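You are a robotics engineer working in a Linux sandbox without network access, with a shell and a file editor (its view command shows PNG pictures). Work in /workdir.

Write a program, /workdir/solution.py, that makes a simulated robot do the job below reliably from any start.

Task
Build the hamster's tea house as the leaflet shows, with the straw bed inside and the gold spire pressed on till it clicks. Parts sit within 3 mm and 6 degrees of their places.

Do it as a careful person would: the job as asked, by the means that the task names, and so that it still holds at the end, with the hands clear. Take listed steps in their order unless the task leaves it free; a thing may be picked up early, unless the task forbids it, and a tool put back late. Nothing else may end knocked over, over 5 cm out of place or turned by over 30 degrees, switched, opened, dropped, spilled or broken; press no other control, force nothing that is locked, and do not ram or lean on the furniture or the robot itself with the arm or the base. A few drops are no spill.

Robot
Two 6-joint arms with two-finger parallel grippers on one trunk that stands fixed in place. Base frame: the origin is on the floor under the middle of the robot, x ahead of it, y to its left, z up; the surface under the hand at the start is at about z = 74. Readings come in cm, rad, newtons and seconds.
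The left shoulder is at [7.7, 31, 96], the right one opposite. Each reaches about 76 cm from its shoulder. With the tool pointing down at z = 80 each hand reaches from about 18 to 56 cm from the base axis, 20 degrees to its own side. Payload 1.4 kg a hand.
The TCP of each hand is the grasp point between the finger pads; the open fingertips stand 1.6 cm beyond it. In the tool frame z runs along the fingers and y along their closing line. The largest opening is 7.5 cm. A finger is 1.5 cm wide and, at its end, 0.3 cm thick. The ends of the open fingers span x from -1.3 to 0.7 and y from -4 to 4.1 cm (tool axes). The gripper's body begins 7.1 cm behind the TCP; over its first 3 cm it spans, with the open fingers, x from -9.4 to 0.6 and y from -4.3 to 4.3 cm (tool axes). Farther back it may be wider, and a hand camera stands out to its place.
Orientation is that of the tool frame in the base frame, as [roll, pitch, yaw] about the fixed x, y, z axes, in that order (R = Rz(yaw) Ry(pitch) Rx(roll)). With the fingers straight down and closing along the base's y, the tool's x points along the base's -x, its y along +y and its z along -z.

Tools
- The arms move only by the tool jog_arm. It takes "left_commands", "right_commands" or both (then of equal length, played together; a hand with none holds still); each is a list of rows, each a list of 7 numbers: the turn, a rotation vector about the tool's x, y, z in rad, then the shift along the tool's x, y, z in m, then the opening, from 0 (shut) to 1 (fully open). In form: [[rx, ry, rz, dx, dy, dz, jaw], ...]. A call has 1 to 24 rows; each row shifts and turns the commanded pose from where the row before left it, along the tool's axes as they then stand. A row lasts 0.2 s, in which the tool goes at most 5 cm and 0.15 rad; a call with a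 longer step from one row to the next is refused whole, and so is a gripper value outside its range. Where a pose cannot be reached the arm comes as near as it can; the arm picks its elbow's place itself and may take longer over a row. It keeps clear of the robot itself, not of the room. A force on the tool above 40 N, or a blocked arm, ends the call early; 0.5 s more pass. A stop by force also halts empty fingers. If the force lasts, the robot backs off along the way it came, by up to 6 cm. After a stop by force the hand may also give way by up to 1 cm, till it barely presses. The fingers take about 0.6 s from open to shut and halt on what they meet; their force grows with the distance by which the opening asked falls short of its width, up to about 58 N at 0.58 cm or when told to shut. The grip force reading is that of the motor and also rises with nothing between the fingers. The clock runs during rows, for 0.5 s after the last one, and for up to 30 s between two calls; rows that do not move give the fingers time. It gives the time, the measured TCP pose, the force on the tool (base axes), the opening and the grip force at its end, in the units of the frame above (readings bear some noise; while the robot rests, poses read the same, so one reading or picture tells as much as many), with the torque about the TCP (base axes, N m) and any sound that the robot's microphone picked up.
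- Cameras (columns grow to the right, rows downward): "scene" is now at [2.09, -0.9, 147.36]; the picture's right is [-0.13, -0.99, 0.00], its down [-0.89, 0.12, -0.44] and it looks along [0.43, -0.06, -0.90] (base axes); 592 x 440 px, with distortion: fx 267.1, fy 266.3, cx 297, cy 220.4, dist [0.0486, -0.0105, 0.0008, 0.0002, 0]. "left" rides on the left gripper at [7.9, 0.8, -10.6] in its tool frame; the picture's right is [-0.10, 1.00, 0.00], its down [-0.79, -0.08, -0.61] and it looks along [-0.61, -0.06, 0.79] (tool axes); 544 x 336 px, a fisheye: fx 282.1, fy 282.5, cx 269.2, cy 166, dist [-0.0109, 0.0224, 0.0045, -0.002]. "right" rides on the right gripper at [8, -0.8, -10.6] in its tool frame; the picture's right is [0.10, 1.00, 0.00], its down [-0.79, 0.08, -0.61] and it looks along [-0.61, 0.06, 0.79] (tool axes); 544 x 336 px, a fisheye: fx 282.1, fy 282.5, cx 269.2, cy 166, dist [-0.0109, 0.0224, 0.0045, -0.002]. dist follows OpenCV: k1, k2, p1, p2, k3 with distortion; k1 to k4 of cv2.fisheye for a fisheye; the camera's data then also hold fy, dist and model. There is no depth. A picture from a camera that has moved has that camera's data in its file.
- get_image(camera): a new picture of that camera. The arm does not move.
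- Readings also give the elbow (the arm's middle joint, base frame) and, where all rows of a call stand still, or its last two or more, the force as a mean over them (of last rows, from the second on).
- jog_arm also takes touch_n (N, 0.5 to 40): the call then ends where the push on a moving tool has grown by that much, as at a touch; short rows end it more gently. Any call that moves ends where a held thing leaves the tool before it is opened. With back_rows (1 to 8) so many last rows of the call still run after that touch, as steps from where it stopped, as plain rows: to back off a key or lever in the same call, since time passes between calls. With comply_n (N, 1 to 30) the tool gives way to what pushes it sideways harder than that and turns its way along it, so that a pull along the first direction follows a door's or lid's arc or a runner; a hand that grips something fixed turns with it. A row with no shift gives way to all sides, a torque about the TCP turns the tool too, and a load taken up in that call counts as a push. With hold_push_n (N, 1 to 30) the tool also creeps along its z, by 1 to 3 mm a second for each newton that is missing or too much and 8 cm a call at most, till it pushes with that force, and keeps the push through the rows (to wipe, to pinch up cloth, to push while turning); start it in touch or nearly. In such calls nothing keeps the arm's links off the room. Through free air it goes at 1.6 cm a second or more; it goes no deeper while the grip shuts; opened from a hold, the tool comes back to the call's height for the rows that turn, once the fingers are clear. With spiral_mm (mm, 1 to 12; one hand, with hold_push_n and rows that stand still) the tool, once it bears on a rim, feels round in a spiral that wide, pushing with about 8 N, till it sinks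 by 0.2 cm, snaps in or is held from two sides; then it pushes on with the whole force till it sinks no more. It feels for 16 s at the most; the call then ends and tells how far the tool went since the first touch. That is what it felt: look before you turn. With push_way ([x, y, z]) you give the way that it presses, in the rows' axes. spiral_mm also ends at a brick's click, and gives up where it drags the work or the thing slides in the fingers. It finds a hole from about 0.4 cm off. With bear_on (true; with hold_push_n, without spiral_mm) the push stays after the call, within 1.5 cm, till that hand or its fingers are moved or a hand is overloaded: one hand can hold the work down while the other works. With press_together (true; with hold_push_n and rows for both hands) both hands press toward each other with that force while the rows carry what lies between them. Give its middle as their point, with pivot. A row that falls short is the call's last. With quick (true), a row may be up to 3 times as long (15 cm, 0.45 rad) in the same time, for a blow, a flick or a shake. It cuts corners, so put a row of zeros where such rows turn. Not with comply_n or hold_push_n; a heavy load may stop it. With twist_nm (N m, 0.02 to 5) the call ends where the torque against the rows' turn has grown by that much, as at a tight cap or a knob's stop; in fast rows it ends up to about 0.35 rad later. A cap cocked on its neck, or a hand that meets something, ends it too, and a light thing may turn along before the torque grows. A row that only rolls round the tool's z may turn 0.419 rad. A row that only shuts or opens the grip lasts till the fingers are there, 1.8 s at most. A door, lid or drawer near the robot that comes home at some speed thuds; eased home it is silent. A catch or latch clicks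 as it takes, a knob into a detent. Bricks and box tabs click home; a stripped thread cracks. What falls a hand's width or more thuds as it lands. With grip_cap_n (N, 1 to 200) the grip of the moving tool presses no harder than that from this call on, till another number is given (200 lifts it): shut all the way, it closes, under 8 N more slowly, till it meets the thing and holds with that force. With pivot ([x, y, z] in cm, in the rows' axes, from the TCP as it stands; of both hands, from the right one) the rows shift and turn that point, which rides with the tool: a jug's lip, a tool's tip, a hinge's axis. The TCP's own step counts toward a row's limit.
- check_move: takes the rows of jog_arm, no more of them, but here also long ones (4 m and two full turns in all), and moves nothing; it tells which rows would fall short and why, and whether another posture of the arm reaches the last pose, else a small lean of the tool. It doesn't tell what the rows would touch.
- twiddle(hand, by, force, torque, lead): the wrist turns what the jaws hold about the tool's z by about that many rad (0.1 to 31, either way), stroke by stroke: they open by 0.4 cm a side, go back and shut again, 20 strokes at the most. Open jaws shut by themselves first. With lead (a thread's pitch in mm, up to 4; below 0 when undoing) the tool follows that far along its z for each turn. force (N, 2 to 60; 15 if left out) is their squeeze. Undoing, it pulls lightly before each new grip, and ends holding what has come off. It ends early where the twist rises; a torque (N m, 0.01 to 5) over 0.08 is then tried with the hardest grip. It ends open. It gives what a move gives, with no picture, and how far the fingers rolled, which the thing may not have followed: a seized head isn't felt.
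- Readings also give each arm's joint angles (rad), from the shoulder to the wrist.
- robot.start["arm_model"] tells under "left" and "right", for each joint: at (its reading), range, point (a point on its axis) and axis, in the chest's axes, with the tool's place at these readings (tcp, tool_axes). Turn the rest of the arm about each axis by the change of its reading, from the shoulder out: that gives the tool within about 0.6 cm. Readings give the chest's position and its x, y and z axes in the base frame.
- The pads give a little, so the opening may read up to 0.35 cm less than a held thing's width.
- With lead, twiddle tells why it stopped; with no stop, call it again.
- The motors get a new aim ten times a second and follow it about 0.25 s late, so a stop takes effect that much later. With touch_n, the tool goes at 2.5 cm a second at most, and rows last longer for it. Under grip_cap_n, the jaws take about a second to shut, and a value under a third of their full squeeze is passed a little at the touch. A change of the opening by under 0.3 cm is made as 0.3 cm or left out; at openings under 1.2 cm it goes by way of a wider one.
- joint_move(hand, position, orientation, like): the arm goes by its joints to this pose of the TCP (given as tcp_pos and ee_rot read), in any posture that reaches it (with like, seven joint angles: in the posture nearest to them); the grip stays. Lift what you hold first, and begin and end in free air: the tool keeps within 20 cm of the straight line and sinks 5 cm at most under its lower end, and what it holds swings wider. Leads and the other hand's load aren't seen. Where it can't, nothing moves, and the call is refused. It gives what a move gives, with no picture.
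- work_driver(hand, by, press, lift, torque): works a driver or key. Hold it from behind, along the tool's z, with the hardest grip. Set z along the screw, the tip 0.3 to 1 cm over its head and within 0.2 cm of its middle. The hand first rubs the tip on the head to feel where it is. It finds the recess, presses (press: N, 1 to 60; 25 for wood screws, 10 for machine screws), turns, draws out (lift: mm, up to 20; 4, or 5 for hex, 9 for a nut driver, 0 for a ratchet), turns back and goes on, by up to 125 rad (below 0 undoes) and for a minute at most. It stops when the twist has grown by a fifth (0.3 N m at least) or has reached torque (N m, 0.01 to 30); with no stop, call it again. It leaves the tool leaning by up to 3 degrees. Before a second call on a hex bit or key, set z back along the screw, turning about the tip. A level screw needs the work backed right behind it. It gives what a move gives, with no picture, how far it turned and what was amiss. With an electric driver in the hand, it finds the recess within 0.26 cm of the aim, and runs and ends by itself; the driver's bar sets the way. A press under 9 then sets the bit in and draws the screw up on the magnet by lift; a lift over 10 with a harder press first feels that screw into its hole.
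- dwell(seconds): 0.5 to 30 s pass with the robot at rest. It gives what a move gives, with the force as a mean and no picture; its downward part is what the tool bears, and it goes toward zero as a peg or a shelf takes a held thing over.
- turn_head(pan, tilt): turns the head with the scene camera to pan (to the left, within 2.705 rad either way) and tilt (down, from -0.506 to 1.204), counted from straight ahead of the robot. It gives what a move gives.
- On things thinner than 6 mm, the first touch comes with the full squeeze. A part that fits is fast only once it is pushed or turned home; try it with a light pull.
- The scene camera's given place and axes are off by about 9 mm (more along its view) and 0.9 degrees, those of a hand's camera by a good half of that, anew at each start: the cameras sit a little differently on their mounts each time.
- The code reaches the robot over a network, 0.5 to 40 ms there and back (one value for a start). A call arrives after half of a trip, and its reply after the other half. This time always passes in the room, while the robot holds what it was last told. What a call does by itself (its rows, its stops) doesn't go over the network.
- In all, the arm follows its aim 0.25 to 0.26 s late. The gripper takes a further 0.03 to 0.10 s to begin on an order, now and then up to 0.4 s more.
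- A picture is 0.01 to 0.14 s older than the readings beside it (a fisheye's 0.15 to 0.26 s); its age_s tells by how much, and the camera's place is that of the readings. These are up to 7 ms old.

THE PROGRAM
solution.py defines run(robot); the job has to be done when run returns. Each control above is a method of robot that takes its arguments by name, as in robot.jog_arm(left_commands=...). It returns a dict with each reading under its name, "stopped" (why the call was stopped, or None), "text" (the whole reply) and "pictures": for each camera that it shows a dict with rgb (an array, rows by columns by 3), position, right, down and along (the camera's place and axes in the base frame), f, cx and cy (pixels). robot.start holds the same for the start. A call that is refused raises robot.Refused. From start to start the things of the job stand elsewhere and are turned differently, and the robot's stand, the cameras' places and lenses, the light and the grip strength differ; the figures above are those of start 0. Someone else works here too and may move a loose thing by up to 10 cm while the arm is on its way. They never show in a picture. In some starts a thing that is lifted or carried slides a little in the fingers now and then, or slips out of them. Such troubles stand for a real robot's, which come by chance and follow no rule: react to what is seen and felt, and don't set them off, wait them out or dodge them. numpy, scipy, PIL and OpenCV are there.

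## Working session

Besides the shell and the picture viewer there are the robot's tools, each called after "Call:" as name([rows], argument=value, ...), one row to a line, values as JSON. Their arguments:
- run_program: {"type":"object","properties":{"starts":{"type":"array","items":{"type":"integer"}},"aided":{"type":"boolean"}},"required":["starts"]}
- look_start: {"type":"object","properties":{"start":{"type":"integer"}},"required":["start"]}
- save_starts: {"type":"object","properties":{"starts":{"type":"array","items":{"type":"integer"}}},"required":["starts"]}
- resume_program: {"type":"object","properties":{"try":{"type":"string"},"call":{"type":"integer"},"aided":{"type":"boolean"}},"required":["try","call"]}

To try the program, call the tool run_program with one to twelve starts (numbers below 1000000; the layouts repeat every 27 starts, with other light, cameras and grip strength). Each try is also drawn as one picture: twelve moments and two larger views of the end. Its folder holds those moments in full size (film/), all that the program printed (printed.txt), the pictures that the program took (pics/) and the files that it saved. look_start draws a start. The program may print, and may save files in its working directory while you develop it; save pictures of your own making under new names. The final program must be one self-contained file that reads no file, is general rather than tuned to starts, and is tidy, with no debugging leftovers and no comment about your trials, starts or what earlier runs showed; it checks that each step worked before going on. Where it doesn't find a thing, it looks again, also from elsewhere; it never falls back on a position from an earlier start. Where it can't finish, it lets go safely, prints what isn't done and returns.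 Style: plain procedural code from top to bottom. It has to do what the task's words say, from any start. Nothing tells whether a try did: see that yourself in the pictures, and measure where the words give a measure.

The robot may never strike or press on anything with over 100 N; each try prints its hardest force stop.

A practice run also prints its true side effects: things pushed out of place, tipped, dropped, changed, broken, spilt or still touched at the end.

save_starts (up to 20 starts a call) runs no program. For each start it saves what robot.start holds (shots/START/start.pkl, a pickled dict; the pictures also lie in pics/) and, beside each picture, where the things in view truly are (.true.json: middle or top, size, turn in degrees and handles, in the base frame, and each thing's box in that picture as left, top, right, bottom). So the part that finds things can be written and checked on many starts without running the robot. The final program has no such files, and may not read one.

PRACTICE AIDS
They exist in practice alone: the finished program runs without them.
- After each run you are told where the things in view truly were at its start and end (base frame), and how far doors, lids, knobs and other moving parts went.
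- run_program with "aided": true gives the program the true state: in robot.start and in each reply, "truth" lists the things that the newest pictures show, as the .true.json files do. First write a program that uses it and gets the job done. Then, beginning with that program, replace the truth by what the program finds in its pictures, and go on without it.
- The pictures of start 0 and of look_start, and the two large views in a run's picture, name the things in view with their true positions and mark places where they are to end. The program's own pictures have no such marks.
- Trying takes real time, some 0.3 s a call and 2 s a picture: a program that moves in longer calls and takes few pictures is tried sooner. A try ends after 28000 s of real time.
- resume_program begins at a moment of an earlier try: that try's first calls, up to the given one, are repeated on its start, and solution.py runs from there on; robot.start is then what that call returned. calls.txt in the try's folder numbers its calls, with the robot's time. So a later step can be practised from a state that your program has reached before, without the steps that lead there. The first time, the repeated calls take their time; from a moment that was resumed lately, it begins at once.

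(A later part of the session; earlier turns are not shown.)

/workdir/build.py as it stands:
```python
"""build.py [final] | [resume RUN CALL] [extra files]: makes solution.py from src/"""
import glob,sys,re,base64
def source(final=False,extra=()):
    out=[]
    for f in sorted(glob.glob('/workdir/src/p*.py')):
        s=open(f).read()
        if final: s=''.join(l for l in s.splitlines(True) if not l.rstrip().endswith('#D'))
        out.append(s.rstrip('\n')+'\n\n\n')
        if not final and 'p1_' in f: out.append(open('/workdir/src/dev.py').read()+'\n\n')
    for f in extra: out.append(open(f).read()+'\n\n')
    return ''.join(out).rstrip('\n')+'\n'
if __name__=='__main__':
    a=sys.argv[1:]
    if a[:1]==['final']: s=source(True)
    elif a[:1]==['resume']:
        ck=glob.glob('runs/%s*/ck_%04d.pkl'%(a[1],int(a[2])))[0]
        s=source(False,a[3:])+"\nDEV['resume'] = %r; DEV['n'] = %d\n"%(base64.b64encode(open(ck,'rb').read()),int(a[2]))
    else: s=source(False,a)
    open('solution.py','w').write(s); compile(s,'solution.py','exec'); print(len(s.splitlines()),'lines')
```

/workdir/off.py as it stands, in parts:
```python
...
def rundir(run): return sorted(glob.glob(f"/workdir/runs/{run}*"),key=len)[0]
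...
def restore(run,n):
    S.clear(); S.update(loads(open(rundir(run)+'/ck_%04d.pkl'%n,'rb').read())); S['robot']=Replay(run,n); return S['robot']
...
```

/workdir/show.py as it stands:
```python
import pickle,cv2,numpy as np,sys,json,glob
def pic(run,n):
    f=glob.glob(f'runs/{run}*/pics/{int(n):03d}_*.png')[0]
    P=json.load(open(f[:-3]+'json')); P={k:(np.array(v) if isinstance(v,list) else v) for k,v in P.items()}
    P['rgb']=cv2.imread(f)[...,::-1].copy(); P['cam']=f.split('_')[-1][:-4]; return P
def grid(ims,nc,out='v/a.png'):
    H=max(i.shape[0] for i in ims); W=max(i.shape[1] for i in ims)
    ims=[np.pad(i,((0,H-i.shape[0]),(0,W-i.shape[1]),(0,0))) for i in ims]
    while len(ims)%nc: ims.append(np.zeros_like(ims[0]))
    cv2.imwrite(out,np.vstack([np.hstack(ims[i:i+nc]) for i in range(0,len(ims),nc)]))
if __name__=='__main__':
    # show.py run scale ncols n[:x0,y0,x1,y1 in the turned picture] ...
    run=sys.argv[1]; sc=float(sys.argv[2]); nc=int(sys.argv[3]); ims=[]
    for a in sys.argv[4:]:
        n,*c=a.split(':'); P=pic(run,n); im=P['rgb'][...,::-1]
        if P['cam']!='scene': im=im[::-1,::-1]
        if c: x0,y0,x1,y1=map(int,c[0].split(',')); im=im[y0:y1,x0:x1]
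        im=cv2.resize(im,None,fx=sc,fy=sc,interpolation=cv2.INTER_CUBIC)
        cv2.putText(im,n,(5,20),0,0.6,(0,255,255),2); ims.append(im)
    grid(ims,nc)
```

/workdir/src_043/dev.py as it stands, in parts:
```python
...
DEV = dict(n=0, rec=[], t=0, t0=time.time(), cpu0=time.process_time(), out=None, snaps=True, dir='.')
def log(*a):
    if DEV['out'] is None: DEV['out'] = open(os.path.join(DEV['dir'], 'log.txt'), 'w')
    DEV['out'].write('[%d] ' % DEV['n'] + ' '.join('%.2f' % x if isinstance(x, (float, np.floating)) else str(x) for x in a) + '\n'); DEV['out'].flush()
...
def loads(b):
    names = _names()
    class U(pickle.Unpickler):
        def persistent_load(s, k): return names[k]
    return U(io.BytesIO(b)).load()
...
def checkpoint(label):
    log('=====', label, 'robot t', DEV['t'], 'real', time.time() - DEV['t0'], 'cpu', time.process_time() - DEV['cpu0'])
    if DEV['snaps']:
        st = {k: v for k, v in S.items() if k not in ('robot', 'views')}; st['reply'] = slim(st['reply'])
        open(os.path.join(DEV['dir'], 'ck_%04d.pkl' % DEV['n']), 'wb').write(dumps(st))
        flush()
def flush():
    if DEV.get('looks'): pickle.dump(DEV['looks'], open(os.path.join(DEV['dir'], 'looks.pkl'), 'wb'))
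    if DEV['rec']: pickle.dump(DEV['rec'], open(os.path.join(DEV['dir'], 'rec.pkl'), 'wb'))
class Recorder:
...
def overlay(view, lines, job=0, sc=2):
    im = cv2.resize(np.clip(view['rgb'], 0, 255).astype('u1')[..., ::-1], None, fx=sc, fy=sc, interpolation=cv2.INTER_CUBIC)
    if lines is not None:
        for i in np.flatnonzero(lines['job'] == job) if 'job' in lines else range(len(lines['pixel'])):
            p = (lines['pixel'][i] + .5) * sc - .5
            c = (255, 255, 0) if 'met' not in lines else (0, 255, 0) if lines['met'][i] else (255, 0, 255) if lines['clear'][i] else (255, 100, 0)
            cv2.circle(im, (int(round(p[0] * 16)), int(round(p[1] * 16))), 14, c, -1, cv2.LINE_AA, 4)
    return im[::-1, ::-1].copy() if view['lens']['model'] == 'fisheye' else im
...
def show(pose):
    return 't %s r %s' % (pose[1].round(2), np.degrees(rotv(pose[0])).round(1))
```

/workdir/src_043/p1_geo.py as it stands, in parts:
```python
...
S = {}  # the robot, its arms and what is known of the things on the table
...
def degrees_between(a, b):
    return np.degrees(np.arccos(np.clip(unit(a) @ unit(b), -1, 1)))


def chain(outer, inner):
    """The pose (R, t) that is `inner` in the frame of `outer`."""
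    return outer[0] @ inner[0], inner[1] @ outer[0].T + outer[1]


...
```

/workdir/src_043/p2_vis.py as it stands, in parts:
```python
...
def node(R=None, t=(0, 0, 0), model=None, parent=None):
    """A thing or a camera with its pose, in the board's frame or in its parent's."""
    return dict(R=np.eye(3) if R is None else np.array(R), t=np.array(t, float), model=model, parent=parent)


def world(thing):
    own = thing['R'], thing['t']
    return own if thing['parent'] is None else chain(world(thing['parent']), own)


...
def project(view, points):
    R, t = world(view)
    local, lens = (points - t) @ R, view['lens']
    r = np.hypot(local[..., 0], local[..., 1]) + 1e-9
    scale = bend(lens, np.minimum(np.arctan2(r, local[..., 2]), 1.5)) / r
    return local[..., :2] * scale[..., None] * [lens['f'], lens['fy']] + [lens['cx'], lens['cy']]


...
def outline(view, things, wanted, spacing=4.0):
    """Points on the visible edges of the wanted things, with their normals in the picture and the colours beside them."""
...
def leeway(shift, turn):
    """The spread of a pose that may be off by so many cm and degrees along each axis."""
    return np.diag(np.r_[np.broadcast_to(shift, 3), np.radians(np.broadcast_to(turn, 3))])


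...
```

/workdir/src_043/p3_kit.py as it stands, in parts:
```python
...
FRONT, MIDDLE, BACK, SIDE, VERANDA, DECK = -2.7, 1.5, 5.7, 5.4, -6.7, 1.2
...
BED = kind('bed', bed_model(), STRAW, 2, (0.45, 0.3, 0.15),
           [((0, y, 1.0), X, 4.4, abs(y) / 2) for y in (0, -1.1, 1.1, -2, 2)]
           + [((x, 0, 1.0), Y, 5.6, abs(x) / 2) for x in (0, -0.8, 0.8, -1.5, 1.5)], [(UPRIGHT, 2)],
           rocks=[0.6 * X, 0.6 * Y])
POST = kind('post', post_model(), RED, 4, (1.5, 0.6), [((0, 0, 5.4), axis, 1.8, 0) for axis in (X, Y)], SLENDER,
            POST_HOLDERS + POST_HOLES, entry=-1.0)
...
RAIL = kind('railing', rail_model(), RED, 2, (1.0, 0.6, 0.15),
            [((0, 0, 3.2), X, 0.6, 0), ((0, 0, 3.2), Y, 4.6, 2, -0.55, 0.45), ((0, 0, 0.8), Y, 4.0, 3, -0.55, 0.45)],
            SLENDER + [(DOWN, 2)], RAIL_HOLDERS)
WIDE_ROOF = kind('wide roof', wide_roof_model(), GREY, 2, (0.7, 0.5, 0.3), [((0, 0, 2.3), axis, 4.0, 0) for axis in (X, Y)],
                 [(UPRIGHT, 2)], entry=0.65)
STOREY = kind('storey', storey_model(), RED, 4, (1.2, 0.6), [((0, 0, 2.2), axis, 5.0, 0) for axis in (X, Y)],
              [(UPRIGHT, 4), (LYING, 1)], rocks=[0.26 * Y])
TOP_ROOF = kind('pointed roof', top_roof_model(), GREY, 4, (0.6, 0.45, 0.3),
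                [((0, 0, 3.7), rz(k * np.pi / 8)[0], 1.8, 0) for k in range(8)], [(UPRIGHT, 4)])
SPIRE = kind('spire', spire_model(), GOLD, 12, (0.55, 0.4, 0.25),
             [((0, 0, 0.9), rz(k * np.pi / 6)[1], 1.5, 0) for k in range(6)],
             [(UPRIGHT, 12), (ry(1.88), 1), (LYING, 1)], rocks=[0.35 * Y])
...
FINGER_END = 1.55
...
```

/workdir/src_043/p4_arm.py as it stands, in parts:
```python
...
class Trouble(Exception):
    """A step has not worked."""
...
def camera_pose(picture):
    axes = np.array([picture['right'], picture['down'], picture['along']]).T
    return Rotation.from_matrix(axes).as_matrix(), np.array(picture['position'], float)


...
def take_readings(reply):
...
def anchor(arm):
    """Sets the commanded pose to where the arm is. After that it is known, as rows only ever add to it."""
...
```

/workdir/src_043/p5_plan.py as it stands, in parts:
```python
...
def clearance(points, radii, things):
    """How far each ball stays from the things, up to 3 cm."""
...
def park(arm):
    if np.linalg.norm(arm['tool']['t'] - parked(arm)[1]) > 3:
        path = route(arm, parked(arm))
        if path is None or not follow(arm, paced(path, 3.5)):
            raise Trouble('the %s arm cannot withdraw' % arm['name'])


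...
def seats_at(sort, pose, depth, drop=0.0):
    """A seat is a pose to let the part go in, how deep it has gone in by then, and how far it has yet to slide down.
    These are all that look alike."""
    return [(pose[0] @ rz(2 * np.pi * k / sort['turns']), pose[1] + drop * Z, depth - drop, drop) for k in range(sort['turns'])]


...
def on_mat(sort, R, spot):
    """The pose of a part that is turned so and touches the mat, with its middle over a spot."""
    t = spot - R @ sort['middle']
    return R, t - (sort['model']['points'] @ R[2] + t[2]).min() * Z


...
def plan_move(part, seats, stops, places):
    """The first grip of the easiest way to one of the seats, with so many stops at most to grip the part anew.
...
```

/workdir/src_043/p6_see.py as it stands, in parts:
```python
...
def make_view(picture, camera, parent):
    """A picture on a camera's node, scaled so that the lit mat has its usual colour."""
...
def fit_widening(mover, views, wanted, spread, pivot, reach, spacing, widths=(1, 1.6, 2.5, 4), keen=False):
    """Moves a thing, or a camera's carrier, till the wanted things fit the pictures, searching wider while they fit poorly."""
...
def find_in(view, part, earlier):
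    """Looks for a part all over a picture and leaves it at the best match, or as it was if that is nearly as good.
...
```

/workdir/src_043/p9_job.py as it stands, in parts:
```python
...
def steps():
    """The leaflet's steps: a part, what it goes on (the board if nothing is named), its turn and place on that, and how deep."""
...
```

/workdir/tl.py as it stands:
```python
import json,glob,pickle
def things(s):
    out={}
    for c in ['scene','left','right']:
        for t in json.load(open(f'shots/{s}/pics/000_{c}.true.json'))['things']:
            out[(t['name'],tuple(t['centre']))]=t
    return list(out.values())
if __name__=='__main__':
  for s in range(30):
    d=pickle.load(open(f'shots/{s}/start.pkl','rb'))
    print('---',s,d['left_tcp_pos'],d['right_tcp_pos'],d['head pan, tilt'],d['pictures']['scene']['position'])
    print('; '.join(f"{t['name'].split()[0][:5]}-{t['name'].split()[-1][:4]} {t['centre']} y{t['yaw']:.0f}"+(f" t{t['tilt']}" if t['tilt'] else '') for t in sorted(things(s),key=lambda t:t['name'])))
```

```bash
cd /workdir && cat > u1.py <<'EOF'
from off import *
import show as SH
def tell(p,part): return p and (p['arm']['name'],round(p['cost'],1),p['width'],'lean',round(degrees_between(chain(world(part),p['hold'])[0][:,2],-Z)),'bite',round(FINGER_END-(p['point']-p['hold'][1])@p['hold'][0][:,2],2),show(p['seat']))
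def fresh(ref):
    ck=sorted(int(f[-8:-4]) for f in glob.glob(rundir(ref)+'/ck_*.pkl'))[0]; restore(ref,ck)
def loose_view(run,n,F):
    P=SH.pic(run,n); v=make_view(P,P['cam'],None); v['R'],v['t']=camera_pose(P); v['t']=v['t']-np.r_[F,75.7]
    hold=node(v['R'],v['t']); v['R'],v['t'],v['parent']=np.eye(3),np.zeros(3),hold
    sh=fit_widening(hold,[v],S['things'][:2],leeway(1,2),hold['t'],40,5); return v,sh
if __name__=='__main__':
  fresh('042_start313'); S['things']=S['things'][:3]
  bed=S['parts']['bed'][0]; seats=seats_at(BED,(np.eye(3),np.array([MIDDLE,0,DECK])),0.3); ims=[]
  for a in S['arms']: a['tool']['t']=a['tool']['t']+[0,0,100]
  for n in (72,81,90,99,108,115,123,126):
    bed['R'],bed['t']=np.eye(3),np.array([0,0,-50.])
    v,sh=loose_view('043_start53536',n,(42.3,-4)); m=find_in(v,bed,())
    under=clearance(BED['skin']@bed['R'].T+bed['t'],0*BED['skin'][:,0],S['things'][:2]).min()
    print(n,round(sh,2),round(m,2),show(world(bed)),'tilt',round(degrees_between(bed['R'][:,2],Z),1),'in',round(under,2),tell(plan_move(bed,seats,2,[]),bed),flush=True)
    im=overlay(v,outline(v,S['things'],S['things'],2),0,4); c=(np.array([543,335])-project(v,bed['t']))*4
    ims.append(cv2.getRectSubPix(im,(440,360),tuple(map(float,c))))
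  grid(ims,4)
EOF
python3 u1.py
```

```text
72 0.69 0.77 t [0.72 0.08 1.42] r [ 0.5  1.5 -0.5] tilt 1.6 in 0.03 ('left', np.float64(0.2), np.float64(5.6), 'lean', 14, 'bite', np.float64(0.3), 't [1.5 0.  1.2] r [0. 0. 0.]')
81 0.68 0.77 t [0.72 0.08 1.43] r [ 0.5  1.5 -0.6] tilt 1.6 in 0.03 ('left', np.float64(0.2), np.float64(5.6), 'lean', 13, 'bite', np.float64(0.3), 't [1.5 0.  1.2] r [0. 0. 0.]')
90 0.67 0.76 t [0.72 0.07 1.43] r [ 0.5  1.6 -0.5] tilt 1.7 in 0.03 ('left', np.float64(0.2), np.float64(5.6), 'lean', 13, 'bite', np.float64(0.3), 't [1.5 0.  1.2] r [0. 0. 0.]')
99 0.66 0.76 t [0.72 0.06 1.43] r [ 0.3  1.6 -0.6] tilt 1.6 in 0.04 ('left', np.float64(0.2), np.float64(5.6), 'lean', 13, 'bite', np.float64(0.3), 't [1.5 0.  1.2] r [0. 0. 0.]')
108 0.66 0.78 t [0.71 0.07 1.42] r [ 0.4  1.5 -0.3] tilt 1.5 in 0.04 ('left', np.float64(0.2), np.float64(5.6), 'lean', 14, 'bite', np.float64(0.3), 't [1.5 0.  1.2] r [0. 0. 0.]')
115 0.81 0.86 t [0.72 0.15 1.49] r [ 0.3  2.3 -0.4] tilt 2.3 in 0.04 ('left', np.float64(0.2), np.float64(5.6), 'lean', 13, 'bite', np.float64(0.3), 't [1.5 0.  1.2] r [0. 0. 0.]')
123 0.58 0.78 t [0.71 0.08 1.38] r [ 0.   3.5 -0.6] tilt 3.5 in 0.03 ('left', np.float64(0.2), np.float64(5.6), 'lean', 11, 'bite', np.float64(0.3), 't [1.5 0.  1.2] r [0. 0. 0.]')
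126 0.6 0.8 t [0.71 0.06 1.36] r [  6.4   1.  179. ] tilt 4.1 in -0.01 ('left', np.float64(0.2), np.float64(5.6), 'lean', 11, 'bite', np.float64(0.3), 't [1.5 0.  1.2] r [  0.   0. 180.]')
```

View /workdir/v/a.png

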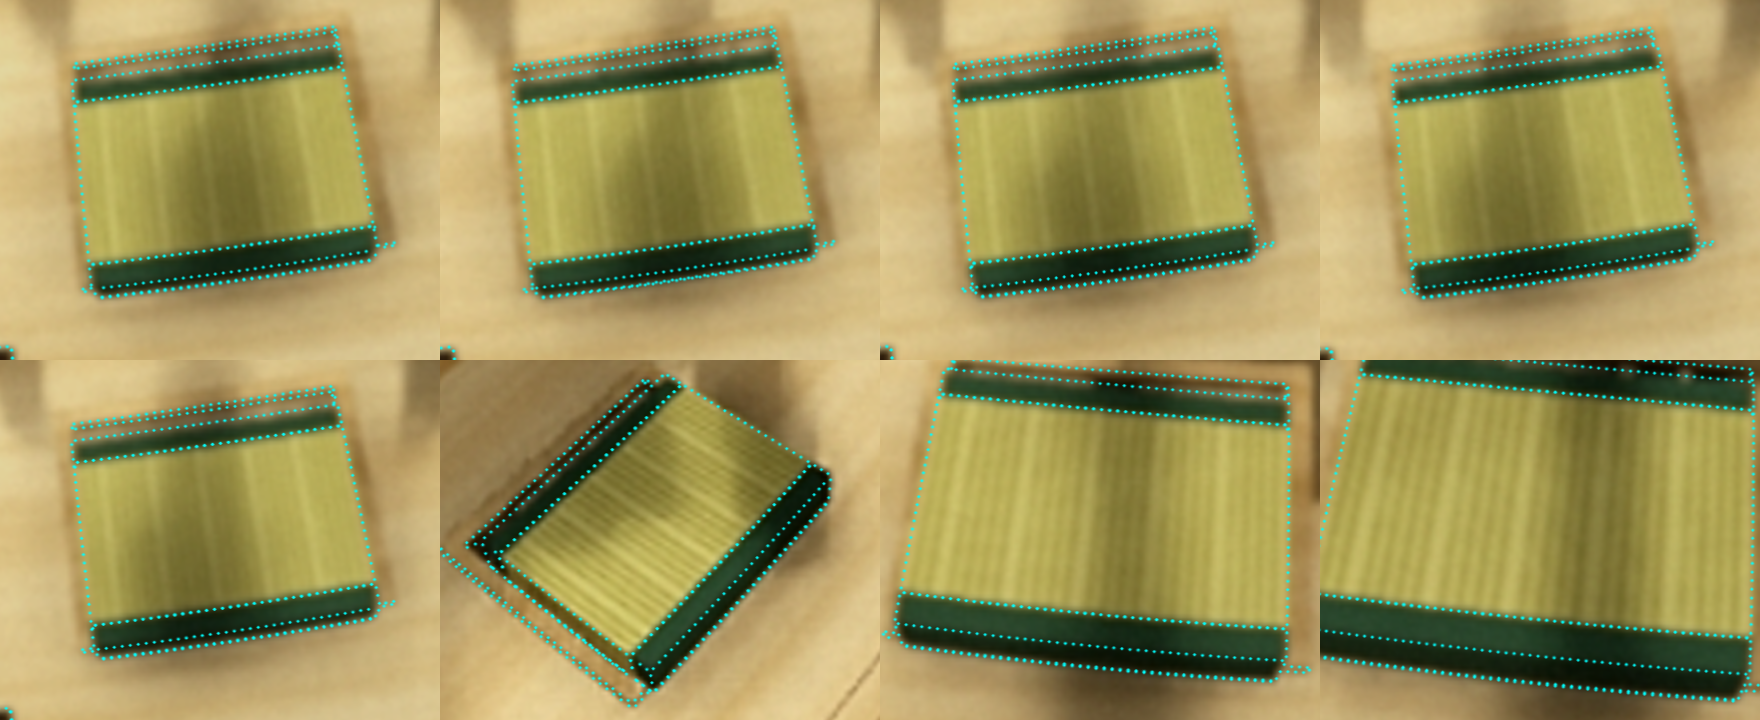

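```bash
cd /workdir && sed -n '52,125p' runs/043_start53536/calls.txt | awk '{d=$2-p; p=$2; printf "%s ", (substr($4,1,3)=="jog"? sprintf("%.1f",d) : "[" $1 " " substr($4,1,3) sprintf(" %.1f",d) "]")}'; cat > lim1.py <<'EOF'
_install = install
def install(part, *a):
    if part['kind'] is not BED: raise Trouble('enough')
    _install(part, *a)
EOF
python3 build.py lim1.py
```

```text
[52 get 89.0] 5.5 [54 joi 0.8] 1.5 1.1 [57 get 0.0] 8.9 [59 get 0.0] 5.5 [61 joi 0.8] 1.5 1.1 [64 get 0.1] 9.0 [66 get 0.1] 5.6 [68 joi 0.7] 1.6 1.1 [71 get 0.0] 8.9 [73 get 0.0] 5.5 [75 joi 0.8] 1.5 1.1 [78 get 0.0] 8.3 [80 get 0.0] 5.5 [82 joi 0.7] 1.5 1.2 [85 get 0.0] 8.1 [87 get 0.0] 5.8 [89 joi 0.8] 1.5 1.1 [92 get 0.0] 3.7 5.2 5.1 [96 joi 0.8] 1.1 [98 get 0.0] 4.5 1.1 [101 get 0.0] 1.5 1.7 1.0 1.0 2.7 2.6 1.7 [109 joi 0.7] 5.2 [111 joi 0.7] 1.1 [113 get 0.0] [114 get 0.3] 2.2 1.6 0.9 1.1 1.6 1.1 [121 get 0.0] [122 get 0.2] 1.6 0.9 1.1 2306 lines
```

Call:
run_program(starts=[53536])

```text
start 53536: the program ran to its end; ended at 122 s after 82 calls; force stops 0; side effects: none; picture: runs/045_start53536/film.png
truly, at the start (base frame, cm): straw bed block middle [46.0, 36.6, 75.7], turned 129.0 degrees; grooved corner post middle [54.1, 14.0, 80.3], turned -90.0 degrees; grooved corner post middle [54.1, 19.8, 80.3], turned -90.0 degrees; grooved corner post middle [54.1, 25.6, 80.3], turned -90.0 degrees; grooved corner post middle [54.1, 31.4, 80.3], turned -90.0 degrees; paper-paned wall middle [47.5, 26.0, 79.2], turned -90.0 degrees; round-window wall middle [34.1, 18.5, 79.2], turned -90.0 degrees; round-window wall middle [34.1, 29.5, 79.2], turned -90.0 degrees; doorway wall middle [41.5, 17.5, 79.2], turned -90.0 degrees; wide lower roof middle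 [48.5, -24.0, 77.1], turned -90.0 degrees; red upper storey middle [48.0, -40.5, 77.5], turned 150.0 degrees; pointed top roof middle [33.8, -20.5, 78.2], turned -90.0 degrees; veranda railing middle [39.8, -36.5, 77.5], turned -90.0 degrees; veranda railing middle [34.3, -36.5, 77.5], turned -90.0 degrees; gold roof spire middle [27.9, -39.6, 76.4], turned 45.0 degrees; tea house floor middle [42.3, -4.0, 76.4], turned -90.0 degrees
truly, at the end (base frame, cm): straw bed block middle [43.8, -3.9, 77.5], turned 90.0 degrees; grooved corner post middle [54.1, 14.0, 80.3], turned -90.0 degrees; grooved corner post middle [54.1, 19.8, 80.3], turned -90.0 degrees; grooved corner post middle [54.1, 25.6, 80.3], turned -90.0 degrees; grooved corner post middle [54.1, 31.4, 80.3], turned -90.0 degrees; paper-paned wall middle [47.5, 26.0, 79.2], turned -90.0 degrees; round-window wall middle [34.1, 18.5, 79.2], turned -90.0 degrees; round-window wall middle [34.1, 29.5, 79.2], turned -90.0 degrees; doorway wall middle [41.5, 17.5, 79.2], turned -90.0 degrees; wide lower roof middle [48.5, -24.0, 77.1], turned -90.0 degrees; red upper storey middle [48.0, -40.5, 77.5], turned 149.0 degrees; pointed top roof middle [33.8, -20.5, 78.2], turned -90.0 degrees; veranda railing middle [39.8, -36.5, 77.5], turned -90.0 degrees; veranda railing middle [34.3, -36.5, 77.5], turned -90.0 degrees; gold roof spire middle [27.9, -39.6, 76.4], turned 45.0 degrees
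Stopped: enough. Not in place: post, post, post, post, wall, wall, wall, wall, railing, railing, wide roof, storey, pointed roof, spire.
```

```bash
cd /workdir && ls runs/045_start53536/ck*; sed -n '40,53p' runs/043_start53536/calls.txt | tr '\n' ';'; cat > x7.py <<'EOF'
def relink():
    kinds = {k['name']: k for k in (BED, POST, RAIL, WIDE_ROOF, STOREY, TOP_ROOF, SPIRE)}
    for p in S['things'][2:]: p['kind'] = kinds.get(p['kind']['name'], p['kind'])
def run(robot):
    robot = Recorder(robot); cv2.setNumThreads(1)
    try:
        S.update(loads(base64.b64decode(DEV['resume']))); S['robot'] = robot; take_readings(robot.start); relink()
        for arm in S['arms']: anchor(arm)
        bed = S['parts']['bed'][0]; bed.update(lost=True, fixed=False, built=False); bed['R'], bed['t'] = on_mat(BED, np.eye(3), np.array([1., 0, 0]))
        checkpoint('go')
        install(*steps()[0])
        for arm in S['arms']: park(arm)
    except Exception: log(traceback.format_exc()); print(traceback.format_exc()[-400:])
    checkpoint('end'); flush()
EOF
ck=$(ls runs/045_start53536/ck* | tail -1 | sed 's/.*ck_0*//; s/.pkl//'); python3 build.py resume 045_start53536 $ck x7.py
```

```text
runs/045_start53536/ck_0031.pkl
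runs/045_start53536/ck_0078.pkl
runs/045_start53536/ck_0082.pkl
40 64.2 s jog_arm;41 65.1 s jog_arm;42 66.0 s jog_arm;43 67.0 s jog_arm;44 69.7 s jog_arm;45 72.5 s jog_arm;46 77.7 s jog_arm;47 78.4 s joint_move;48 79.3 s jog_arm;49 81.3 s jog_arm;50 83.6 s jog_arm;51 89.0 s jog_arm;52 89.0 s get_image;53 94.5 s jog_arm;2318 lines
```

Call:
resume_program(try="043_start53536", call=51)

```text
start 53536: the program ran to its end; ended at 184 s after 67 calls; force stops 0; side effects: none; picture: runs/046_start53536/film.png
truly, at the start (base frame, cm): straw bed block middle [46.0, 36.6, 75.7], turned 129.0 degrees; grooved corner post middle [54.1, 14.0, 80.3], turned -90.0 degrees; grooved corner post middle [54.1, 19.8, 80.3], turned -90.0 degrees; grooved corner post middle [54.1, 25.6, 80.3], turned -90.0 degrees; grooved corner post middle [54.1, 31.4, 80.3], turned -90.0 degrees; paper-paned wall middle [47.5, 26.0, 79.2], turned -90.0 degrees; round-window wall middle [34.1, 18.5, 79.2], turned -90.0 degrees; round-window wall middle [34.1, 29.5, 79.2], turned -90.0 degrees; doorway wall middle [41.5, 17.5, 79.2], turned -90.0 degrees; wide lower roof middle [48.5, -24.0, 77.1], turned -90.0 degrees; red upper storey middle [48.0, -40.5, 77.5], turned 150.0 degrees; pointed top roof middle [33.8, -20.5, 78.2], turned -90.0 degrees; veranda railing middle [39.8, -36.5, 77.5], turned -90.0 degrees; veranda railing middle [34.3, -36.5, 77.5], turned -90.0 degrees; gold roof spire middle [27.9, -39.6, 76.4], turned 45.0 degrees; tea house floor middle [42.3, -4.0, 76.4], turned -90.0 degrees
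truly, at the end (base frame, cm): straw bed block middle [43.7, -4.0, 77.5], turned 90.0 degrees; grooved corner post middle [54.1, 14.0, 80.3], turned -90.0 degrees; grooved corner post middle [54.1, 19.8, 80.3], turned -90.0 degrees; grooved corner post middle [54.1, 25.6, 80.3], turned -90.0 degrees; grooved corner post middle [54.1, 31.4, 80.3], turned -90.0 degrees; paper-paned wall middle [47.5, 26.0, 79.2], turned -90.0 degrees; round-window wall middle [34.1, 18.5, 79.2], turned -90.0 degrees; round-window wall middle [34.1, 29.5, 79.2], turned -90.0 degrees; doorway wall middle [41.5, 17.5, 79.2], turned -90.0 degrees; wide lower roof middle [48.5, -24.0, 77.1], turned -90.0 degrees; red upper storey middle [48.0, -40.5, 77.5], turned 149.0 degrees; pointed top roof middle [33.8, -20.5, 78.2], turned -90.0 degrees; veranda railing middle [39.8, -36.5, 77.5], turned -90.0 degrees; veranda railing middle [34.3, -36.5, 77.5], turned -90.0 degrees; gold roof spire middle [27.9, -39.6, 76.4], turned 45.0 degrees
```

```bash
cd /workdir && cp final_043.py solution.py && grep -v "  miss\|follow\|widen" runs/046_start53536/log.txt | sed 's/np.float64//g; s/array//g; s/  */ /g' | cut -c1-170 | head -90
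```

```text
[84] ===== go robot t 90.40 real 54.44 cpu 0.22
[85] guess bed [2. 0. 0.3] 0.47 0.29 t [1. 0. 0.] r [0. 0. 0.]
[85] guess bed [2. 0. 0.3] 0.46 0.39 t [-0.2 0.12 1.5 ] r [-0. -0. -0.3]
[85] guess bed [2. 0. 0.3] 0.42 0.35 t [0.36 0.06 1.5 ] r [-0. -0. 14.9]
[85] guess bed [2. 0. 0.3] 0.41 0.34 t [0.53 0.3 1.5 ] r [ -0. -0. 167.]
[85] guess bed [2. 0. 0.3] 0.41 0.35 t [0.54 0.49 1.5 ] r [ -0. 0. 155.]
[85] find bed 0.39 t [-0.2 0.12 1.5 ] r [-0. -0. -0.3]
[90] look [('left', (0.94), ([ 0.06, -0.06, 0.03, 0.09, -0.26, 0.12]))]
[90] guess bed [ 1.75 -1. 0.3 ] 0.42 0.93 t [0.71 0.11 1.46] r [-0.1 2.9 -0.6]
[90] guess bed [ 1.75 -1. 0.3 ] 0.78 0.88 t [0.71 0.11 1.46] r [-0.1 2.9 -0.6]
[90] guess bed [ 1.75 -1. 0.3 ] 0.62 0.88 t [0.71 0.11 1.46] r [ 4.5 0.7 179.3]
[90] guess bed [ 1.75 -1. 0.3 ] 0.62 0.88 t [0.71 0.11 1.46] r [ 0.3 2.9 -0.5]
[90] guess bed [2.75 3.25 0.3 ] 0.70 0.89 t [0.71 0.11 1.46] r [-0.1 2.9 -0.6]
[90] guess bed [2.75 3.25 0.3 ] 0.66 0.89 t [0.71 0.12 1.46] r [ 0.3 2.9 -0.5]
[90] guess bed [2.75 3.25 0.3 ] 0.63 0.89 t [0.71 0.11 1.46] r [ 4.5 0.7 179.3]
[90] guess bed [2.75 3.25 0.3 ] 0.57 0.89 t [0.72 0.12 1.46] r [ 0.6 2.6 -0.4]
[90] find bed 0.93 t [0.71 0.11 1.46] r [-0.1 2.9 -0.6]
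[90] plan right 0.23 open 6.60 lean 2.89 t [0.82 0.11 3.55] r [ 125.1 -126.4 -3.1] to t [1.5 0. 1.2] r [0. 0. 0.] (0.3, 0)
[96] look [('right', (0.92), ([ 0.71, -0.09, 0.16, -0.02, 0.18, 0.03]))]
[96] part bed 0.86 [ 0. -0.03 -0.18 0.39 0.89 -0.2 ] t [0.71 0.08 1.27] r [ 0.3 3.8 -0.8]
[96] guess bed [0.5 1. 0.3] 0.84 0.90 t [0.7 0.08 1.27] r [ 0.4 4. -0.8]
[96] guess bed [0.5 1. 0.3] 0.83 0.84 t [0.8 0.03 1.44] r [ 0.2 -0.4 -0.8]
[96] guess bed [0.5 1. 0.3] 0.67 0.84 t [0.8 0.03 1.44] r [ -0.5 -0.4 179.2]
[96] guess bed [0.5 1. 0.3] 0.63 0.84 t [0.8 0.03 1.44] r [ 0.1 -0.4 -0.8]
[96] guess bed [0.5 1. 0.3] 0.56 0.83 t [0.8 0.03 1.44] r [ 0. -0.4 -0.8]
[96] guess bed [ 1.5 -3.25 0.3 ] 0.81 0.88 t [0.7 0.08 1.27] r [ 0.4 4. -0.8]
[96] guess bed [ 1.5 -3.25 0.3 ] 0.76 0.83 t [0.8 0.03 1.44] r [ 0.2 -0.4 -0.8]
[96] guess bed [ 1.5 -3.25 0.3 ] 0.65 0.83 t [0.8 0.03 1.44] r [ -0.6 -0.3 179.2]
[96] guess bed [ 1.5 -3.25 0.3 ] 0.64 0.83 t [0.8 0.03 1.44] r [ 0.1 -0.4 -0.8]
[96] guess bed [ 1.5 -3.25 0.3 ] 0.58 0.83 t [0.8 0.03 1.44] r [ 0. -0.4 -0.8]
[96] guess bed [-0.5 5.25 0.3 ] 0.84 0.90 t [0.7 0.08 1.27] r [ 0.4 4. -0.8]
[96] guess bed [-0.5 5.25 0.3 ] 0.56 0.55 t [0.82 1.64 1.45] r [ 0.1 -0.5 -0.8]
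[96] find bed 0.90 t [0.7 0.08 1.27] r [ 0.4 4. -0.8]
[99] look [('right', (0.93), ([ 0.06, -0. , 0.02, -0.05, -0.03, -0.09]))]
[99] part bed 0.64 [ 0. 0.02 0.01 -0.05 0.6 0.14] t [0.7 0.1 1.28] r [ 0.3 4.6 -0.7]
[105] grasp miss [-0.01 0. -0.06 -0.01 -0. 0. ]
[106] gap 4.34 force 16.20
[109] watch t [-19.83 13.5 24.24] r [ 38.4 143.2 -11.2]
[114] look [('right', (0.91), ([-0.06, 0. , -0.01, -0.09, 0.13, 0.04])), ('left', (0.73), ([-0.23, -0.16, 0.27, -0.06, -0.11, -0.54]))]
[114] part bed 0.88 [ 0.1 -0.01 0.01 -0.11 -0.69 0.04] t [ 1.29 -0.32 3.4 ] r [ 0.5 0.5 -0.2]
[114] line up False 0 [ 0.38 0.46 -1.45 -0.08 -1.05 0.18]
[127] look [('right', (0.91), ([ 0.05, -0.05, -0. , 0.06, 0.02, -0.07])), ('left', (0.73), ([-0. , 0. , 0. , 0. , -0.01, -0.02]))]
[127] part bed 0.78 [ 0.02 0. -0.01 0.01 -0.15 -0.06] t [1.77 0.08 1.84] r [ 0.9 -0.4 -0.2]
[127] line up False 1 [-0.1 0.06 0.11 -0.45 -0.08 0.19]
[131] look [('right', (0.9), ([ 0. , -0. , -0.01, 0.03, 0.04, 0.01])), ('left', (0.72), ([-0. , -0. , -0. , 0.01, -0. , -0. ]))]
[131] part bed 0.82 [-0. 0. 0. 0.03 -0.02 0. ] t [1.63 0.07 1.82] r [ 0.9 -0.1 -0.2]
[131] line up False 2 [ 0.04 0.07 0.13 -0.51 -0.37 0.18]
[131] lower 0.62 [-0.13 -0.07 -0.62 -0.93 0.14 0.18] F [2.1, 2.0, -0.8]
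[132] lower 0.53 [-0.1 0.05 -0.53 -0.89 -0.04 0.24] F [-3.4, -2.9, -1.0]
[133] lower 0.27 [-0.01 0.05 -0.27 -0.96 -0.38 0.3 ] F [1.5, 0.0, -0.9]
[134] lower 0.24 [ 0.01 0.07 -0.24 -0.96 -0.49 0.3 ] F [-2.4, -1.9, 1.0]
[135] lower 0.10 [ 0.09 0.09 -0.1 -0.79 -0.55 0.3 ] F [-0.2, 0.5, -0.2]
[136] lower 0.09 [ 0.07 0.1 -0.09 -0.79 -0.56 0.3 ] F [1.2, 0.9, -0.1]
[137] lower 0.05 [ 0.04 0.14 -0.05 -0.79 -0.55 0.35] F [-0.3, -0.3, -0.1]
[138] lower 0.02 [ 0.04 0.11 -0.02 -0.8 -0.67 0.41] F [2.0, 2.6, -0.1]
[141] look [('right', (0.91), ([-0.02, 0.05, 0.01, -0.01, 0.01, 0.1 ])), ('left', (0.73), ([ 0. , 0. , 0. , -0. , 0.01, 0.04]))]
[141] part bed 0.72 [-0.04 -0. 0. -0.04 0.79 -0.01] t [1.41 0.02 1.21] r [-0. 0.6 -0.2]
[141] lowered 0.01 [ 0.09 -0.02 -0.01 0.01 -0.61 0.18]
[147] look [('right', (0.94), ([-0.05, 0.04, -0.01, 0. , 0.04, 0.05])), ('left', (0.74), ([-0. , -0. , -0. , -0. , -0.01, 0. ]))]
[147] part bed 0.75 [-0.08 0. -0.07 0.06 0.14 0.07] t [1.42 0. 1.13] r [0.1 0.1 0.1]
[147] placed 0.75 [ 0.08 -0. 0.07 -0.06 -0.14 -0.07]
[149] ===== end robot t 184.20 real 147.87 cpu 10.45
```

```bash
cd /workdir && cat > u2.py <<'EOF'
from u1 import *
restore('045_start53536',82)
bed=S['parts']['bed'][0]; bed['fixed']=False; seats=seats_at(BED,(np.eye(3),np.array([MIDDLE,0,DECK])),0.3)
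for x,y in [(1,0),(1.5,0),(0.5,0.3),(1,-0.5),(2,0.5),(1.5,-1)]:
    bed['R'],bed['t']=on_mat(BED,np.eye(3),np.array([x,y,0.]))
    P=SH.pic('043_start53536',66); v=make_view(P,'scene',S['scene'])
    m=find_in(v,bed,()); print(x,y,'scene',round(m,2),show(world(bed)),end=' ')
    was=bed['R'],bed['t']; bed['t']=bed['t']-50*Z
    v,sh=loose_view('043_start53536',72,(42.3,-4)); bed['R'],bed['t']=was
    t=time.process_time(); m=find_in(v,bed,()); t1=time.process_time()
    print('hand',round(m,2),show(world(bed)),tell(plan_move(bed,seats,2,[]),bed),round(t1-t,1),round(time.process_time()-t1,1),flush=True)
EOF
python3 u2.py; python3 -c "
import json
for n in (72,81,90,99,108,115):
    import glob; f=glob.glob('runs/043_start53536/pics/%03d_*.json'%n)[0]; p=json.load(open(f)); print(n,p['position'],p['along'])"
```

```text
1 0 scene 0.37 t [0.35 0.27 1.5 ] r [ 0.  -0.  26.4] hand 0.82 t [0.73 0.08 1.44] r [ 0.4  1.4 -0.6] ('right', np.float64(0.2), np.float64(5.6), 'lean', 1, 'bite', np.float64(0.45), 't [1.5 0.  1.2] r [0. 0. 0.]') 2.3 0.7
1.5 0 scene 0.37 t [0.35 0.27 1.5 ] r [ 0.  -0.  26.4] hand 0.82 t [0.73 0.08 1.44] r [ 0.4  1.4 -0.6] ('right', np.float64(0.2), np.float64(5.6), 'lean', 1, 'bite', np.float64(0.45), 't [1.5 0.  1.2] r [0. 0. 0.]') 2.3 0.7
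0.5 0.3 scene 0.37 t [0.35 0.27 1.5 ] r [ 0.  -0.  26.4] hand 0.82 t [0.73 0.08 1.44] r [ 0.4  1.4 -0.6] ('right', np.float64(0.2), np.float64(5.6), 'lean', 1, 'bite', np.float64(0.45), 't [1.5 0.  1.2] r [0. 0. 0.]') 2.4 0.7
1 -0.5 scene 0.37 t [0.35 0.27 1.5 ] r [ 0.  -0.  26.4] hand 0.82 t [0.73 0.08 1.44] r [ 0.4  1.4 -0.6] ('right', np.float64(0.2), np.float64(5.6), 'lean', 1, 'bite', np.float64(0.45), 't [1.5 0.  1.2] r [0. 0. 0.]') 2.4 0.7
2 0.5 scene 0.37 t [0.35 0.27 1.5 ] r [ 0.  -0.  26.4] hand 0.82 t [0.73 0.08 1.44] r [ 0.4  1.4 -0.6] ('right', np.float64(0.2), np.float64(5.6), 'lean', 1, 'bite', np.float64(0.45), 't [1.5 0.  1.2] r [0. 0. 0.]') 2.4 0.7
1.5 -1 scene 0.37 t [0.35 0.27 1.5 ] r [ 0.  -0.  26.4] hand 0.82 t [0.73 0.08 1.44] r [ 0.4  1.4 -0.6] ('right', np.float64(0.2), np.float64(5.6), 'lean', 1, 'bite', np.float64(0.45), 't [1.5 0.  1.2] r [0. 0. 0.]') 2.5 0.7
72 [35.87, -3.23, 100.44] [0.5356, -0.0695, -0.8417]
81 [35.71, -3.22, 100.48] [0.5278, -0.0701, -0.8465]
90 [35.71, -2.94, 100.47] [0.5306, -0.0733, -0.8445]
99 [35.7, -2.59, 100.45] [0.5302, -0.0726, -0.8447]
108 [35.74, -2.59, 100.36] [0.5293, -0.07, -0.8455]
115 [35.59, 5.18, 97.88] [0.4431, -0.5779, -0.6854]
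```

```bash
cd /workdir && cat > u2.py <<'EOF'
from u1 import *
restore('045_start53536',82)
bed=S['parts']['bed'][0]; bed['fixed']=False; seats=seats_at(BED,(np.eye(3),np.array([MIDDLE,0,DECK])),0.3)
bed['t']=bed['t']-50*Z
v,sh=loose_view('043_start53536',72,(42.3,-4))
for x,y in [(1.5,0),(1.5,-0.5),(1.8,0),(2.2,-0.2)]:
    bed['R'],bed['t']=on_mat(BED,np.eye(3),np.array([x,y,0.]))
    t1=time.process_time(); print('sunk plan',tell(plan_move(bed,seats,2,[]),bed),round(time.process_time()-t1,1),end=' ')
    t=time.process_time(); m=find_in(v,bed,()); t1=time.process_time()
    print('hand',round(m,2),show(world(bed)),round(t1-t,1),flush=True)
EOF
python3 u2.py; grep guess v/log.txt | cut -c1-130 | head -24
```

```text
sunk plan None 1.8 hand 0.77 t [0.72 0.08 1.42] r [ 0.5  1.5 -0.6] 2.1
sunk plan None 1.9 hand 0.77 t [0.72 0.08 1.42] r [ 0.5  1.5 -0.6] 2.1
sunk plan None 1.9 hand 0.77 t [0.72 0.08 1.42] r [ 0.5  1.5 -0.6] 2.1
sunk plan None 1.9 hand 0.77 t [0.72 0.08 1.42] r [ 0.5  1.5 -0.6] 2.1
[82]     guess bed [1.25 0.   0.3 ] 0.59 0.35 t [1.5 0.  0. ] r [0. 0. 0.]
[82]     guess bed [1.25 0.   0.3 ] 0.71 0.75 t [0.72 0.08 1.43] r [ 0.1  1.5 -0.6]
[82]     guess bed [1.25 0.   0.3 ] 0.62 0.75 t [0.72 0.07 1.43] r [  2.3   0.2 179.3]
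[82]     guess bed [1.25 0.   0.3 ] 0.60 0.75 t [0.72 0.08 1.43] r [ 0.3  1.5 -0.6]
[82]     guess bed [1.25 0.   0.3 ] 0.54 0.77 t [0.72 0.08 1.42] r [ 0.5  1.5 -0.6]
[82]     guess bed [2.25 4.25 0.3 ] 0.58 0.34 t [1.5 0.  0. ] r [0. 0. 0.]
[82]     guess bed [2.25 4.25 0.3 ] 0.59 0.61 t [0.73 0.76 1.45] r [ 0.2  1.4 -0.7]
[82]     guess bed [2.25 4.25 0.3 ] 0.56 0.56 t [0.74 1.2  1.45] r [  2.   -0.1 179.3]
[82]     guess bed [2.25 4.25 0.3 ] 0.54 0.56 t [0.74 1.22 1.45] r [ 0.4  1.3 -0.6]
[82]     guess bed [2.25 4.25 0.3 ] 0.50 0.75 t [0.73 0.08 1.44] r [ 0.5  1.3 -0.6]
[82]     guess bed [ 2.25 -4.25  0.3 ] 0.59 0.35 t [1.5 0.  0. ] r [0. 0. 0.]
[82]     guess bed [ 2.25 -4.25  0.3 ] 0.60 0.62 t [ 0.72 -0.64  1.44] r [-0.1  1.4 -0.7]
[82]     guess bed [ 2.25 -4.25  0.3 ] 0.56 0.56 t [ 0.71 -1.17  1.45] r [ 0.   1.3 -0.6]
[82]     guess bed [ 2.25 -4.25  0.3 ] 0.52 0.60 t [ 0.71 -0.83  1.45] r [  2.1   0.5 179.3]
[82]     guess bed [ 2.25 -4.25  0.3 ] 0.51 0.56 t [ 0.71 -1.12  1.45] r [ 0.2  1.2 -0.5]
[82]     guess bed [1.25 0.   0.3 ] 0.56 0.33 t [ 1.5 -0.5  0. ] r [0. 0. 0.]
[82]     guess bed [1.25 0.   0.3 ] 0.71 0.75 t [0.72 0.08 1.43] r [ 0.1  1.5 -0.6]
[82]     guess bed [1.25 0.   0.3 ] 0.62 0.75 t [0.72 0.07 1.43] r [  2.3   0.2 179.3]
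[82]     guess bed [1.25 0.   0.3 ] 0.60 0.75 t [0.72 0.08 1.43] r [ 0.3  1.5 -0.6]
[82]     guess bed [1.25 0.   0.3 ] 0.54 0.77 t [0.72 0.08 1.42] r [ 0.5  1.5 -0.6]
[82]     guess bed [2.25 4.25 0.3 ] 0.56 0.33 t [ 1.5 -0.5  0. ] r [0. 0. 0.]
[82]     guess bed [2.25 4.25 0.3 ] 0.59 0.61 t [0.73 0.76 1.45] r [ 0.2  1.4 -0.7]
[82]     guess bed [2.25 4.25 0.3 ] 0.56 0.56 t [0.74 1.2  1.45] r [  2.   -0.1 179.3]
[82]     guess bed [2.25 4.25 0.3 ] 0.54 0.56 t [0.74 1.22 1.45] r [ 0.4  1.3 -0.6]
```

```bash
cd /workdir && cmp solution.py final_043.py && echo same && python3 chk.py; wc -l solution.py; ls
```

```text
same
unused top: ['run']
max line 139
2190 solution.py
HB.pkl
HB2.pkl
HB279.pkl
T.pkl
V.pkl
a1.txt
a2.txt
an10.py
an11.py
an12.py
an13.py
an14.py
an4.py
an5.py
an6.py
an7.py
an8.py
an9.py
b1.py
b2.py
b3.py
b4.py
b5.py
b6.py
b7.py
bl.py
bl2.py
bl3.py
bl4.py
build.py
c1.py
chk.py
cs.py
dev_035.py
e.py
e1.py
e10.py
e11.py
e12.py
e2.py
e3.py
e4.py
e5.py
e6.py
e7.py
e8.py
e9.py
ed.py
exlib.py
f1.py
f2.py
f3.py
fake.py
final_034.py
final_043.py
g1.py
hb.py
hb2.py
hb3.py
hb4.py
hb5.py
hbr.py
head.py
hj.py
hs.py
hw.py
kin.py
kin2.py
lab.py
last.py
lay.py
lg.sh
lim.py
lim1.py
log.pkl
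log.txt
lw.py
m1.py
m2.py
m3.py
mj.py
mkck.py
mod.py
mont.py
mot.py
o306.py
off.py
osc.pkl
osc.py
ov.py
p273.py
p276.py
p276b.py
p276c.py
p276d.py
p276e.py
p279.py
par.py
pf.py
pf2.py
pf3.py
pf4.py
pf5.py
pics
pl.py
plot.py
pr.py
ps.py
q1.py
q2.py
q3.py
r1.py
r2.py
r3.py
r4.py
reach.py
rect.py
runs
s1.py
s2.py
s3.py
s4.py
s5.py
s6.py
shots
show.py
sm.sh
solution.py
sp.py
src
src_018
src_024
src_028
src_029
src_030
src_031
src_032
src_033
src_036
src_042
src_043
src_old1
st276.pkl
start0
sv.py
sv0.txt
sv1.txt
t1.py
t10.py
t11.py
t12.py
t13.py
t14.py
t15.py
t16.py
t17.py
t18.py
t19.py
t2.py
t20.py
t3.py
t4.py
t5.py
t6.py
t7.py
t8.py
t9.py
taps.pkl
taps.py
taps2.py
tl.py
top.py
tr.py
tri.py
u1.py
u2.py
v
vis.py
w1.py
w2.py
w3.py
x1.py
x2.py
x3.py
x4.py
x5.py
x6.py
x7.py
zm.py
zp.py
```

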